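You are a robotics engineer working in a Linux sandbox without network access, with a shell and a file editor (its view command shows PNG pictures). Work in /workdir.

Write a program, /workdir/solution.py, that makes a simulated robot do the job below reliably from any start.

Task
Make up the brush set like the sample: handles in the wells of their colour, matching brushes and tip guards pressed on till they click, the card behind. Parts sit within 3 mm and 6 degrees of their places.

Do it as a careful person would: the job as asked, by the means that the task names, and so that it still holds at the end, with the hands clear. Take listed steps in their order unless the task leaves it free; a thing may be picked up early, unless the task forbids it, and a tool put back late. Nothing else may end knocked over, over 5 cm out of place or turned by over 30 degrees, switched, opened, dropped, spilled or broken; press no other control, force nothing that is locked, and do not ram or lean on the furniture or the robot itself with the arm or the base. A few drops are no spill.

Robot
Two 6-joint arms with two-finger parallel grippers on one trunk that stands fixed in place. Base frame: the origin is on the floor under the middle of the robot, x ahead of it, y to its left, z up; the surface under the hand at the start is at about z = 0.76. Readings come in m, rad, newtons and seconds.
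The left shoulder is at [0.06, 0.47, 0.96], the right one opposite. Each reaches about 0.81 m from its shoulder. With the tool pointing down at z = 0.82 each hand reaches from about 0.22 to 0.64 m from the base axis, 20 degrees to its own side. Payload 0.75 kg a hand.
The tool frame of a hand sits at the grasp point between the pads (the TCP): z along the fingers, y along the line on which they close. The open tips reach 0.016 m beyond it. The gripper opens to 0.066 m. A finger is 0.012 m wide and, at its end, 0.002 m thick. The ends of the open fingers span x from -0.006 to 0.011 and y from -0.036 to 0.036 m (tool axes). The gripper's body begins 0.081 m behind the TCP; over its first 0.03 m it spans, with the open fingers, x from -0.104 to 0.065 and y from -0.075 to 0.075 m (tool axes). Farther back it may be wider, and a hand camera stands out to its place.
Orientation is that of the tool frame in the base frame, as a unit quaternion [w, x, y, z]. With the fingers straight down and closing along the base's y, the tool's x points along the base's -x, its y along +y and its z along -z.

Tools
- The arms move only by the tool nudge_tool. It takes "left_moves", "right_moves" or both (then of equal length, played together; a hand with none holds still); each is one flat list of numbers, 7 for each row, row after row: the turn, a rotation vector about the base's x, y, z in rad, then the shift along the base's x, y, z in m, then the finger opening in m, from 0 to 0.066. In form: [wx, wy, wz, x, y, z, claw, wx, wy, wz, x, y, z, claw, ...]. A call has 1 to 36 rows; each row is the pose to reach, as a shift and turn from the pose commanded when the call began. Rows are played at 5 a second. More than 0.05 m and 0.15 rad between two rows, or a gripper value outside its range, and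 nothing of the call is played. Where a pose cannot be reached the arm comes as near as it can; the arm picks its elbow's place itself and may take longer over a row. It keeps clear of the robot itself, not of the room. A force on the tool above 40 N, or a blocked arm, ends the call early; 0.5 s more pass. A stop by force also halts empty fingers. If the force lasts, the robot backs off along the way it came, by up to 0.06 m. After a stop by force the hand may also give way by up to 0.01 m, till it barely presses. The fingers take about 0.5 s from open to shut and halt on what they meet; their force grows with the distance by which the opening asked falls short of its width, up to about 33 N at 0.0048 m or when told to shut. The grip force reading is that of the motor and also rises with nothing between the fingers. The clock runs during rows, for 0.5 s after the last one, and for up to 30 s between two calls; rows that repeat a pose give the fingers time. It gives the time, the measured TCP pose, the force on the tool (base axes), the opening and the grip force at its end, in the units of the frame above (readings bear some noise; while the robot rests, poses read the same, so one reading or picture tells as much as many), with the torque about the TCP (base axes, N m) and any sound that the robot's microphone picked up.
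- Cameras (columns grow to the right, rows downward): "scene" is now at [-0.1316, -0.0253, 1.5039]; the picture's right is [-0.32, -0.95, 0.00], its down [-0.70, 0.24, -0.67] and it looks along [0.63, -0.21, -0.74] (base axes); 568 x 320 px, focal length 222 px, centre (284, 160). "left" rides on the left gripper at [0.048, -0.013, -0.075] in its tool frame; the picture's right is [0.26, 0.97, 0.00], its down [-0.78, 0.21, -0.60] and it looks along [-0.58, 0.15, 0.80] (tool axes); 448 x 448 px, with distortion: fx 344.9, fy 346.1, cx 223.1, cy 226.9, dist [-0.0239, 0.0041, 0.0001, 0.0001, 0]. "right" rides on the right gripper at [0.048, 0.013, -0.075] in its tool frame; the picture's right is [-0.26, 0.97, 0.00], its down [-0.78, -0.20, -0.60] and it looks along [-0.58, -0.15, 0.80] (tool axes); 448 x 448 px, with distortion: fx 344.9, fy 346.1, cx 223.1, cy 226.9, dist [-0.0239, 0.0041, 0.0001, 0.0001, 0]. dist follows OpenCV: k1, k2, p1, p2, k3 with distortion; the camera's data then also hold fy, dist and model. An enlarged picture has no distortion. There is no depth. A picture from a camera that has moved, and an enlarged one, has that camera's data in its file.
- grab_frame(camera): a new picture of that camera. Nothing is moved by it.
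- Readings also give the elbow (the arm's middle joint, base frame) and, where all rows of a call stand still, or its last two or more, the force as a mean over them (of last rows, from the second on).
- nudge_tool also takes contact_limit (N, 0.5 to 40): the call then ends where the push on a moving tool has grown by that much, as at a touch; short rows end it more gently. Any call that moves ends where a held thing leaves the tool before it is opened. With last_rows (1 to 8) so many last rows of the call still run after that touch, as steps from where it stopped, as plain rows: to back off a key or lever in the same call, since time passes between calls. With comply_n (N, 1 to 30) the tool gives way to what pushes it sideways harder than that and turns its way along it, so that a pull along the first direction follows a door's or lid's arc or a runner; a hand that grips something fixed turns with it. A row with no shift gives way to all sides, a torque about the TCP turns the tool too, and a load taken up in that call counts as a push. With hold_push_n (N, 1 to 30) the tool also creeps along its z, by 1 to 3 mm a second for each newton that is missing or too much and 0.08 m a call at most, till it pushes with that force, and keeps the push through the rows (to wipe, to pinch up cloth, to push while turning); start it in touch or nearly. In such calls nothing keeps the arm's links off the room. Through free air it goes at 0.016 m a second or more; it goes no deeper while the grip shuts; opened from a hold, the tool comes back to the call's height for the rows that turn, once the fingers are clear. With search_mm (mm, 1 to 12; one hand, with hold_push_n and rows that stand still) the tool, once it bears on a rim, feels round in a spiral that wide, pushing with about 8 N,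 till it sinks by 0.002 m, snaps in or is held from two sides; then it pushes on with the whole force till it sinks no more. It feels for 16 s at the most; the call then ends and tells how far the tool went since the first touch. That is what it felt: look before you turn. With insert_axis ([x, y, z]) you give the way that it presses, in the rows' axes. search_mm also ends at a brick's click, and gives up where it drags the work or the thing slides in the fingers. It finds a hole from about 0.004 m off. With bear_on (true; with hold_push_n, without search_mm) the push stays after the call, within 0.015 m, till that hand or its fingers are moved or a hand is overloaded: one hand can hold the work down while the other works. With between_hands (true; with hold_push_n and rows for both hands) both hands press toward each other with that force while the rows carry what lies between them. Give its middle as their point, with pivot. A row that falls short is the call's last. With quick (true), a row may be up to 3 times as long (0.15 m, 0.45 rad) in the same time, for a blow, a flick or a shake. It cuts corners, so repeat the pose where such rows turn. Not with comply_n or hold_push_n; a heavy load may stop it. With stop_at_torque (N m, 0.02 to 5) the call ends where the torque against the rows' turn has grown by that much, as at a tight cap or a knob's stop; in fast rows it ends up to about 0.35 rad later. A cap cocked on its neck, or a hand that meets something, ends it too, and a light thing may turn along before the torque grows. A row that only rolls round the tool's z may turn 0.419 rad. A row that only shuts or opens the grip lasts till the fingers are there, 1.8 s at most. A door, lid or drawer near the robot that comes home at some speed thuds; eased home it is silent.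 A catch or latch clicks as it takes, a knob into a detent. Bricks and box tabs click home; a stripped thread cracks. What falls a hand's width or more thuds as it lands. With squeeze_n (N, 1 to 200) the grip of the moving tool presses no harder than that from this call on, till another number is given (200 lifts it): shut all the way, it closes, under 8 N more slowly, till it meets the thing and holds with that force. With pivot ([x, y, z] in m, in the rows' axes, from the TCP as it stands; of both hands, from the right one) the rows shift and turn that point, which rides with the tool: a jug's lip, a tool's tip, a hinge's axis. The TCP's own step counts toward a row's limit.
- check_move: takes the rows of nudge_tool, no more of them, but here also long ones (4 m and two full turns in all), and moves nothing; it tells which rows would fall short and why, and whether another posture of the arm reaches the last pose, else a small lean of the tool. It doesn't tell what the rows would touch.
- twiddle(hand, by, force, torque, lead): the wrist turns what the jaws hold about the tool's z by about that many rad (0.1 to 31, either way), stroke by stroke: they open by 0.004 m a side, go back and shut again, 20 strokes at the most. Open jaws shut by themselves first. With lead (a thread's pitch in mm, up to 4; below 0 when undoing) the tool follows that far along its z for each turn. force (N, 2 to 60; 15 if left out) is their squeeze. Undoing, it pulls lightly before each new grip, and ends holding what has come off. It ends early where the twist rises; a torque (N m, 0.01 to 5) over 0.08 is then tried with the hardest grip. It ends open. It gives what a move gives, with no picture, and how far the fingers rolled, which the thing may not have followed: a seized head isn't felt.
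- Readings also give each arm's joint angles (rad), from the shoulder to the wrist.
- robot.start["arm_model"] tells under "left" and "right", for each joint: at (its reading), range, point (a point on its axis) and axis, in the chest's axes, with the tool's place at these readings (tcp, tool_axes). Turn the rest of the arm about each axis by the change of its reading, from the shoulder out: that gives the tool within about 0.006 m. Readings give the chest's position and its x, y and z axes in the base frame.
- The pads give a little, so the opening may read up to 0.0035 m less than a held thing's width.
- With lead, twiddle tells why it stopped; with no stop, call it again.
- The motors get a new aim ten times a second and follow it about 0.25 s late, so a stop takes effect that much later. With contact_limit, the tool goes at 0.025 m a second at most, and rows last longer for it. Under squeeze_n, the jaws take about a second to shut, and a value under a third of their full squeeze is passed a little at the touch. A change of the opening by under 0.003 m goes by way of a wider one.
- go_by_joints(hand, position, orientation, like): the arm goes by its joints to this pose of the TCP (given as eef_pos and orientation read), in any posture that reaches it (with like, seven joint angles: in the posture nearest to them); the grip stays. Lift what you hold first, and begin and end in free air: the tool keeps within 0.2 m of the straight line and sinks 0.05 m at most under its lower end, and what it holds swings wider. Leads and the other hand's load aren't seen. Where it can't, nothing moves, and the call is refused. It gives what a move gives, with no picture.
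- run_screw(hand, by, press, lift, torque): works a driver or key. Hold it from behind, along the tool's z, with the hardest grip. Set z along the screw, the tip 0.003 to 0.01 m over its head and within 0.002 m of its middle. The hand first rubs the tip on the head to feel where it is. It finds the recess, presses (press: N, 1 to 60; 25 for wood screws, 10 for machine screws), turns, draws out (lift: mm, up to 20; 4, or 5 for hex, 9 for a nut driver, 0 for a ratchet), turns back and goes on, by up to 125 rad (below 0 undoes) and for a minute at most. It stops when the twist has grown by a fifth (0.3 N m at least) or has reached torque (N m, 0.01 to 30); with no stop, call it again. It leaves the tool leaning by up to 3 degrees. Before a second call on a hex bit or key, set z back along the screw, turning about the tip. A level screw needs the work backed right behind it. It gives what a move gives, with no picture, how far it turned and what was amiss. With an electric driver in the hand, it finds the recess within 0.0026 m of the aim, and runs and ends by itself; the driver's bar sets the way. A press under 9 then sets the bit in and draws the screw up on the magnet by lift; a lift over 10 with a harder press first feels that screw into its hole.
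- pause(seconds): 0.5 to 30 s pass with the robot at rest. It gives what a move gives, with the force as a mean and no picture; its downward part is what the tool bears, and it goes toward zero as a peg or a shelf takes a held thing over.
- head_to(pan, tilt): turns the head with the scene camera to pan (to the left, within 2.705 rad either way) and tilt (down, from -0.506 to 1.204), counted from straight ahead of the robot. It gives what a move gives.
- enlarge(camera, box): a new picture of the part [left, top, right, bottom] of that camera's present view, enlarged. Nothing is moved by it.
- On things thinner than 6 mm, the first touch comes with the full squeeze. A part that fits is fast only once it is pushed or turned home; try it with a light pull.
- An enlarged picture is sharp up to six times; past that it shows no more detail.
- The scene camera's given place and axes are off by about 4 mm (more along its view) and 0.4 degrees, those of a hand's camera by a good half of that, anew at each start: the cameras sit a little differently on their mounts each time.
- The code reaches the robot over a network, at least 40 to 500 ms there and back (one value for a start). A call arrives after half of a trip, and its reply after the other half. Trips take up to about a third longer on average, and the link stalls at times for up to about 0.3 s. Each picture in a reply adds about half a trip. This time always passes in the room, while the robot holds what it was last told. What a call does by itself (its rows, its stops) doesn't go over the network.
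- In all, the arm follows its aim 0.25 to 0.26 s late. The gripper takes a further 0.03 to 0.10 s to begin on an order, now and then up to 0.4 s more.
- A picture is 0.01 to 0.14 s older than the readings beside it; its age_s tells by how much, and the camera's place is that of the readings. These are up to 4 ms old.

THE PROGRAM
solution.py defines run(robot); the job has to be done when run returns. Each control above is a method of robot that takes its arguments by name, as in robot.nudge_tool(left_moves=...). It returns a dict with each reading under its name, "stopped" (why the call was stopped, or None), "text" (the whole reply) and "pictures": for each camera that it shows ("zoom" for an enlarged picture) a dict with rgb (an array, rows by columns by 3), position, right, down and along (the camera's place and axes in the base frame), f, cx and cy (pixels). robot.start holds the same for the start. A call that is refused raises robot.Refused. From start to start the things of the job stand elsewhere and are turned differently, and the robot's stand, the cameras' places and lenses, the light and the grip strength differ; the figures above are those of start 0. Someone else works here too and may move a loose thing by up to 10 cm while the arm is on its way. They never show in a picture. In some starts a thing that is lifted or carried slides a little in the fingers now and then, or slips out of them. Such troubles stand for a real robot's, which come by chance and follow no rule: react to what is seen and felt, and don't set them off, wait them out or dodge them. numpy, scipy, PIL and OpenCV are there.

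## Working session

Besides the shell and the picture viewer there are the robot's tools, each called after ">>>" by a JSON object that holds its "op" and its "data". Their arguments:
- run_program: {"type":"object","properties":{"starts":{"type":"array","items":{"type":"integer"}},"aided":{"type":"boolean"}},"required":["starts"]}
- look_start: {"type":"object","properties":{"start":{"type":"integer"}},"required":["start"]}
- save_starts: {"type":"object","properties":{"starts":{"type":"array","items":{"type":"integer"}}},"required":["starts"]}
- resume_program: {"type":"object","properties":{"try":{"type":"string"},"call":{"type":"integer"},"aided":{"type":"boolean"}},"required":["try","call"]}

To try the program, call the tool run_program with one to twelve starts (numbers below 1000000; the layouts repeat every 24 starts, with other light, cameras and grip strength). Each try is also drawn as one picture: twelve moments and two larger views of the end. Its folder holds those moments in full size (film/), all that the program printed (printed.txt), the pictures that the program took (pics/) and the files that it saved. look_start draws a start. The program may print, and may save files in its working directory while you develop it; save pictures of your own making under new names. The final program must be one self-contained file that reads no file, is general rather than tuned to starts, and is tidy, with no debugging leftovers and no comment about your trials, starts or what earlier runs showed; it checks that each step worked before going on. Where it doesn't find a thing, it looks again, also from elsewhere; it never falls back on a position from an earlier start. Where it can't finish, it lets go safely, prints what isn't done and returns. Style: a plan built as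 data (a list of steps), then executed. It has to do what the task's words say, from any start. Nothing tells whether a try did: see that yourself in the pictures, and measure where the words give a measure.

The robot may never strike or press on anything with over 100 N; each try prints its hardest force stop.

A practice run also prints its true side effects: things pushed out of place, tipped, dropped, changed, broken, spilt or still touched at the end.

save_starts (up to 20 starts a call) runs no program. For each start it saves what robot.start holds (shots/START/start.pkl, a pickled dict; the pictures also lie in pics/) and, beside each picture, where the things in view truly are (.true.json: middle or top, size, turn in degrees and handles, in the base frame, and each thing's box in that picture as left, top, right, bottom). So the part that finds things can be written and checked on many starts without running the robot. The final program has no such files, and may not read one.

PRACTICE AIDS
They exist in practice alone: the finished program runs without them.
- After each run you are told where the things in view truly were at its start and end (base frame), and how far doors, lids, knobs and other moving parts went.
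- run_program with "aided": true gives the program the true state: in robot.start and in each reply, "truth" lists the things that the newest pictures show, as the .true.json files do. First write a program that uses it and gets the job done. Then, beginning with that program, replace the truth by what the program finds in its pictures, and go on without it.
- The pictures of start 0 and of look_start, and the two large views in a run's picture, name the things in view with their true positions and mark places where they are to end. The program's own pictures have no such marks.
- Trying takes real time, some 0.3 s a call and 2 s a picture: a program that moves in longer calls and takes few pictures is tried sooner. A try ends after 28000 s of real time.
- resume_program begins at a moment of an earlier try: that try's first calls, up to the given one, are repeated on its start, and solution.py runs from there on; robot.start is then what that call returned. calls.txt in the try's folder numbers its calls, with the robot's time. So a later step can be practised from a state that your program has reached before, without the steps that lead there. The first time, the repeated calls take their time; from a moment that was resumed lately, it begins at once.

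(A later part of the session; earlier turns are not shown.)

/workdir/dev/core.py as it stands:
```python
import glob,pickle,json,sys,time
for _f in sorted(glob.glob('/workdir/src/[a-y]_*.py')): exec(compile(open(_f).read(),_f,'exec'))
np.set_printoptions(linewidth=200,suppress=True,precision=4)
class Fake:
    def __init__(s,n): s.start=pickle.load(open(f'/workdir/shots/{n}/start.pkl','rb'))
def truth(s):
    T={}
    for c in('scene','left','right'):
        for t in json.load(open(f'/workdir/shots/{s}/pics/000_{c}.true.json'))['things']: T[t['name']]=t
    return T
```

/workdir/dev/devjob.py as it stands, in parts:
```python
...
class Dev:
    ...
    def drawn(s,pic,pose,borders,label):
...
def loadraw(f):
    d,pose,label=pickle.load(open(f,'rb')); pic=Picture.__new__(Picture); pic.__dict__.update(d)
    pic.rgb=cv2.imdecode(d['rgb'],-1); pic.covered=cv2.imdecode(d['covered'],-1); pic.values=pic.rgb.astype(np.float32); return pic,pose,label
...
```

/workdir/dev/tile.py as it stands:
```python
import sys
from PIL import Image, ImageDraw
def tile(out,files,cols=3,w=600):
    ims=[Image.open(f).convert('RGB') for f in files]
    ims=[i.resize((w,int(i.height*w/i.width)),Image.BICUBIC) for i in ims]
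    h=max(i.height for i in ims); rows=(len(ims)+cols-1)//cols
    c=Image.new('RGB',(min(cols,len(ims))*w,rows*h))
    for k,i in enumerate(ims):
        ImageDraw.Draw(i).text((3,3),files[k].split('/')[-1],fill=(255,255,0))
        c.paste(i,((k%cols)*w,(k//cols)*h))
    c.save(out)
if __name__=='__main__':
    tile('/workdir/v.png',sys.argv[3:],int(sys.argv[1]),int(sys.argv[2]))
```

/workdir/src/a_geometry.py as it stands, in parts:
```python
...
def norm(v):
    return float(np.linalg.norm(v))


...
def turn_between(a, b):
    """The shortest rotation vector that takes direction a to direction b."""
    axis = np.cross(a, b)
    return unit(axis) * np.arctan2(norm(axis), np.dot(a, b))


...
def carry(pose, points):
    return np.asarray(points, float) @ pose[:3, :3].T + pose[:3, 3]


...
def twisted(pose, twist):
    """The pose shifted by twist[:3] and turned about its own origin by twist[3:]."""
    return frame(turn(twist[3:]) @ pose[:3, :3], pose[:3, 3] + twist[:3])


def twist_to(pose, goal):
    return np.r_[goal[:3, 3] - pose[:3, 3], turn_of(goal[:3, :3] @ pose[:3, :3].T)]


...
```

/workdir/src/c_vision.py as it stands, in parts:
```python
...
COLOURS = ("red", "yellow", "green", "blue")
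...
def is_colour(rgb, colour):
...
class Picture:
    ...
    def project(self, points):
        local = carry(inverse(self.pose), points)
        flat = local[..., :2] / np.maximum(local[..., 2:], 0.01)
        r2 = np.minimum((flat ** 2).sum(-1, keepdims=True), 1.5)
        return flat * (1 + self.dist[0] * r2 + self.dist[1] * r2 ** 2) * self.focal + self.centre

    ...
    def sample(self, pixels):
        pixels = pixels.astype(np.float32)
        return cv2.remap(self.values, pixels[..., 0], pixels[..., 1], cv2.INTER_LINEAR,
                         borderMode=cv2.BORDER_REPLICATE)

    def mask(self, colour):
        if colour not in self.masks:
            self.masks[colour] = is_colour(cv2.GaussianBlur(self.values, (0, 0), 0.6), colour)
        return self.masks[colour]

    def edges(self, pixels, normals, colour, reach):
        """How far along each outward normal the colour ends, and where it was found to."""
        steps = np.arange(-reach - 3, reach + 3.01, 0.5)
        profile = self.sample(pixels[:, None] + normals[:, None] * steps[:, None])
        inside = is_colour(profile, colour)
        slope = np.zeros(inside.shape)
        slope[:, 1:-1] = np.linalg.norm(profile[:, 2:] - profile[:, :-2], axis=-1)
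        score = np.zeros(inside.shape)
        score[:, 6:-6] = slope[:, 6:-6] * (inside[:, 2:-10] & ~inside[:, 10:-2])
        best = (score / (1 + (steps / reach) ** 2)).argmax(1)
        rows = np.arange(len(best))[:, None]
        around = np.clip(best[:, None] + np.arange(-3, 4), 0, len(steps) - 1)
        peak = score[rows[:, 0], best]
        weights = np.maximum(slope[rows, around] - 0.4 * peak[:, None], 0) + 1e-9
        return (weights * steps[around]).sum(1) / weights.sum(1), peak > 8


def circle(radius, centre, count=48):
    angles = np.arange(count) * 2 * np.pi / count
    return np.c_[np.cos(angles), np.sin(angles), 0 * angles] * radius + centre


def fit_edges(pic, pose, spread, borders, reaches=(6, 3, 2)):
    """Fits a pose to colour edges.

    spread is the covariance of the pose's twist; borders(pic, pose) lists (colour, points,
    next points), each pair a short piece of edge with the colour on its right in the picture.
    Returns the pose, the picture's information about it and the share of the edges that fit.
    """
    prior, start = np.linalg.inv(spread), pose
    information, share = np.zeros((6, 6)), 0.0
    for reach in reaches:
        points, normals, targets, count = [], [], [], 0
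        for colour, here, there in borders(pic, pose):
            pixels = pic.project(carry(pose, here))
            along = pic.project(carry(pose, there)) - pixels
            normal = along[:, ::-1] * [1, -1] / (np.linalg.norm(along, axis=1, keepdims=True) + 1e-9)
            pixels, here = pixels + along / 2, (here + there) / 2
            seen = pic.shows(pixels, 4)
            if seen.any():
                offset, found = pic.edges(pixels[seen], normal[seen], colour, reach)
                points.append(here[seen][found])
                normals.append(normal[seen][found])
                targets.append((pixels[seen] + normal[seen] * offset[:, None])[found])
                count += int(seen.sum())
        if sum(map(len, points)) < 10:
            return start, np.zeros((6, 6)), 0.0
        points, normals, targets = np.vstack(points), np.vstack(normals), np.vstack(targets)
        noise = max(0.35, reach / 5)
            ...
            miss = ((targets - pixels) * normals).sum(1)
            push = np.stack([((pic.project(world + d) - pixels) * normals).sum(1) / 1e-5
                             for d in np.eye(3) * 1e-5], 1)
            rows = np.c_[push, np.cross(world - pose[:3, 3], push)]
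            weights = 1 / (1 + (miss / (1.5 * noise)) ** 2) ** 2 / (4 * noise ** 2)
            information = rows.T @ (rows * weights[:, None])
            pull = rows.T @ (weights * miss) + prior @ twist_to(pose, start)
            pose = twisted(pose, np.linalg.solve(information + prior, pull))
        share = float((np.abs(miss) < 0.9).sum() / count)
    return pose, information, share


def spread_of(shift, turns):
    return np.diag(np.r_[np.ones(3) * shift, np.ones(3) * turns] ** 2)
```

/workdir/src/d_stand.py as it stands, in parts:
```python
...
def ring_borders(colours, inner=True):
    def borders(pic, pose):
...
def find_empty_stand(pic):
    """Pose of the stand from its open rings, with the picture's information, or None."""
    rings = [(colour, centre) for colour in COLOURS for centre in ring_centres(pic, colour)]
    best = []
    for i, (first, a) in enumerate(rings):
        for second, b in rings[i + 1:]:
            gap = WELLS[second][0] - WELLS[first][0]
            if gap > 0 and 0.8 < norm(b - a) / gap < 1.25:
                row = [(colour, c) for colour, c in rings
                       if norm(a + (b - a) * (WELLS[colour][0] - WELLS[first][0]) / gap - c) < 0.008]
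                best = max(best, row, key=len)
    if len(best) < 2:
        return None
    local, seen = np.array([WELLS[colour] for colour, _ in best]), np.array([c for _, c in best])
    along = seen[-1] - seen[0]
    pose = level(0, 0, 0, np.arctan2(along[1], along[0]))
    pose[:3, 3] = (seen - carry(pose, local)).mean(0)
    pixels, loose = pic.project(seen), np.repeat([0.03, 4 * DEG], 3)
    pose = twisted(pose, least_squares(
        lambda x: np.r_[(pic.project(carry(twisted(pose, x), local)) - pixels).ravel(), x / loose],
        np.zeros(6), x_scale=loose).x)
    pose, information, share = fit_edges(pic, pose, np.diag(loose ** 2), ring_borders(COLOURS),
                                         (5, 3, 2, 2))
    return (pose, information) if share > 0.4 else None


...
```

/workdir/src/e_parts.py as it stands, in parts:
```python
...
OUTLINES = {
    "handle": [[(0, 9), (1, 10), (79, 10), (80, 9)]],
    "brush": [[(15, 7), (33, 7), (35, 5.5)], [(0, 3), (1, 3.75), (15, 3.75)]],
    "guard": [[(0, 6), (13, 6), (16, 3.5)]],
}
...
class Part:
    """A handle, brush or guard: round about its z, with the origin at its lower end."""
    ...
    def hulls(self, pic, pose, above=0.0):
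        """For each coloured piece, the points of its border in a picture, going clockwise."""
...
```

```bash
cd /workdir && python3 - <<'EOF'
s=open('src/c_vision.py').read()
a=s.index('    def edges(self'); b=s.index('def circle(')
s=s[:a]+'''    def scale(self, point):
        """Pixels to a metre at a point."""
        return self.focal[0] / max((point - self.pose[:3, 3]) @ self.pose[:3, 2], 0.02)

    def edges(self, pixels, normals, colour, reach, gloss):
        """How far along each outward normal the colour ends, and where it was found to.

        A shiny rim may hide the colour for the last gloss pixels.
        """
        steps = np.arange(-2 * int(reach + gloss + 3), 2 * int(reach + 3) + 1) / 2
        profile = self.sample(pixels[:, None] + normals[:, None] * steps[:, None])
        coloured = is_colour(profile, colour)
        slope = np.linalg.norm(np.roll(profile, -1, 1) - np.roll(profile, 1, 1), axis=-1)
        inside = np.any([np.roll(coloured, k, 1) for k in range(4, 5 + int(2 * gloss))], 0)
        score = slope * (inside & ~np.roll(coloured, -4, 1) & (np.abs(steps) <= reach))
        best = (score / (1 + (steps / reach) ** 2)).argmax(1)
        rows = np.arange(len(best))[:, None]
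        around = np.clip(best[:, None] + np.arange(-3, 4), 0, len(steps) - 1)
        peak = score[rows[:, 0], best]
        weights = np.maximum(slope[rows, around] - 0.4 * peak[:, None], 0) + 1e-9
        return (weights * steps[around]).sum(1) / weights.sum(1), peak > 8


'''+s[b:]
s=s.replace("def fit_edges(pic, pose, spread, borders, reaches=(6, 3, 2)):","def fit_edges(pic, pose, spread, borders, first_reach=2.5 * MM):")
s=s.replace('''    for reach in reaches:
''','''    scale = pic.scale(pose[:3, 3])
    for least, span in ((4, first_reach), (3, 1.2 * MM), (2, 0.6 * MM), (2, 0.5 * MM)):
        reach = max(least, span * scale)
''')
s=s.replace("normal[seen], colour, reach)","normal[seen], colour, reach, 0.7 * MM * scale)")
s=s.replace("(np.abs(miss) < 0.9).sum()","(np.abs(miss) < max(0.9, 0.3 * MM * scale)).sum()")
s=s.replace('''def spread_of(''','''def line_up(pic, pose, spread, colour, outlines):
    """Shifts a pose till its outlines in the picture cover the likeliest patch of its colour."""
    points, pixels = (np.vstack(v) for v in zip(*outlines))
    middle = carry(pose, points.mean(0))
    push = (pic.project(middle + np.eye(3) * 1e-5) - pic.project(middle)).T / 1e-5
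    arm = np.c_[np.eye(3), -np.cross(np.eye(3), middle - pose[:3, 3])]
    seen = push @ arm @ spread @ arm.T @ push.T + 4 * np.eye(2)
    band = int(max(2, 2.5 * MM * pic.scale(middle)))
    corner = np.floor(pixels.min(0)).astype(int) - band
    if np.ptp(pixels, axis=0).max() > 2 * pic.size.max():
        return pose
    shape = np.zeros(np.ceil(pixels.max(0) - corner).astype(int)[::-1] + band + 1, np.uint8)
    for _, outline in outlines:
        cv2.fillConvexPoly(shape, np.round(outline - corner).astype(np.int32), 1)
    template = 2.0 * shape - cv2.dilate(shape, np.ones((2 * band + 1,) * 2))
    span = np.minimum(3.5 * np.sqrt(np.diag(seen)), 250).astype(int)
    votes = ((pic.mask(colour) - 0.35) * (pic.covered == 0)).astype(np.float32)
    window = cv2.warpAffine(votes, np.c_[np.eye(2), span - corner],
                            tuple(int(v) for v in np.array(shape.shape[::-1]) + 2 * span))
    match = cv2.matchTemplate(window, template.astype(np.float32), cv2.TM_CCORR) / shape.sum()
    shifts = np.stack(np.meshgrid(*(np.arange(-s, s + 1) for s in span)), -1)
    match -= 0.015 * (shifts @ np.linalg.inv(seen) * shifts).sum(-1)
    shift = shifts.reshape(-1, 2)[match.argmax()]
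    return twisted(pose, spread @ arm.T @ push.T @ np.linalg.solve(seen, shift))


def spread_of(''')
open('src/c_vision.py','w').write(s)
s=open('src/d_stand.py').read()
s=s.replace('''ring_borders(COLOURS),
                                         (5, 3, 2, 2))''','''ring_borders(COLOURS))''')
open('src/d_stand.py','w').write(s)
s=open('src/e_parts.py').read()
s=s.replace('[[(0, 9), (1, 10), (79, 10), (80, 9)]]','[[(0, 8.2), (1.8, 10), (79, 10), (80, 9)]]').replace('[[(0, 6), (13, 6), (16, 3.5)]]','[[(0, 5.25), (0.8, 5.95), (12.8, 5.95), (16, 2.8)]]')
open('src/e_parts.py','w').write(s)
EOF
cat > dev/t13.py <<'EOF'
from devjob import *
os.chdir('/tmp'); os.makedirs('fits',exist_ok=True); os.makedirs('raw',exist_ok=True)
class D(Dev): n=0; calls=0
d=D()
for n,k,ab in((9,'handle',.014),(10,'handle',.014),(11,'handle',0),(15,'handle',0),(18,'handle',.03),(19,'brush',.016),(20,'brush',.016),(26,'handle',.03),(30,'guard',0),(31,'guard',0),(32,'guard',0)):
    pic,pose,label=loadraw(f'/workdir/runs/009_start0/raw/{n:03d}.pkl'); p=Part(k,'green')
    S=spread_of(5*MM,2*DEG); t=time.time()
    p1=line_up(pic,pose,S,'green',p.hulls(pic,pose,ab)); p2,I,sh=fit_edges(pic,p1,S,p.borders(ab))
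    print(n,k,(twist_to(pose,p1)*1e3)[:3].round(1),p2[:3,3],(turn_between(UP,p2[:3,2])/DEG).round(1),round(sh,2),(np.sqrt(np.diag(np.linalg.inv(I+np.linalg.inv(S))))/[MM,MM,MM,DEG,DEG,DEG]).round(2),'%.2fs'%(time.time()-t))
    d.drawn(pic,p2,p.borders(ab),label)
EOF
cd dev; python3 t13.py; cd ..; python3 dev/tile.py 3 600 /tmp/fits/00{1,6,7,8,9}.jpg /tmp/fits/011.jpg
```

```text
9 handle [-0.  -0.2 -0.1] [0.4563 0.0548 0.7695] [-0.4  0.3  0. ] 0.66 [1.28 1.02 0.3  0.82 1.02 1.96] 0.04s
10 handle [ 0.1 -0.3 -0.1] [0.4556 0.0546 0.7699] [-0.3  0.5  0. ] 0.64 [1.19 0.8  0.2  0.64 0.94 1.92] 0.03s
11 handle [ 0.1 -0.3 -0.1] [0.4547 0.0516 0.787 ] [-1.4  1.9  0. ] 0.62 [0.18 0.12 0.66 0.56 0.93 1.99] 0.03s
15 handle [ 0.  -0.4 -0.4] [ 0.3937 -0.1218  0.8168] [-0.9  0.5  0. ] 0.88 [0.08 0.12 0.19 0.3  0.19 1.97] 0.02s
18 handle [-0.1 -0.1 -0.1] [ 0.395  -0.1234  0.7681] [-0.5  0.1  0. ] 0.82 [0.35 0.86 0.18 0.79 0.32 1.92] 0.02s
19 brush [3.1 6.1 0.1] [ 0.3914 -0.3372  0.7668] [-0.2 -0.2  0. ] 0.92 [0.74 0.35 0.14 0.68 1.39 1.98] 0.02s
20 brush [ 3.1  6.1 -0.6] [ 0.3901 -0.3363  0.7662] [ 1.   1.4 -0. ] 0.9 [0.75 0.35 0.15 0.7  1.48 2.  ] 0.02s
26 handle [-0.  -0.  -0.1] [ 0.3939 -0.1225  0.7684] [-0.3  0.4  0. ] 1.0 [0.71 1.28 0.14 1.06 0.57 1.98] 0.03s
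30 guard [0. 0. 0.] [0.3617 0.2111 0.772 ] [ 0.4 -0.9  0. ] 0.93 [0.19 0.24 0.32 0.81 0.64 1.94] 0.02s
31 guard [-0.  -0.1 -0.1] [0.3621 0.2119 0.7712] [ 0.9 -0.9  0. ] 0.92 [0.12 0.18 0.19 1.08 0.75 1.95] 0.03s
32 guard [-0.2 -0.3 -0.5] [0.3596 0.215  0.8006] [ 3.5 -1.9  0. ] 1.0 [0.29 0.47 0.43 1.68 1.38 1.97] 0.02s
```

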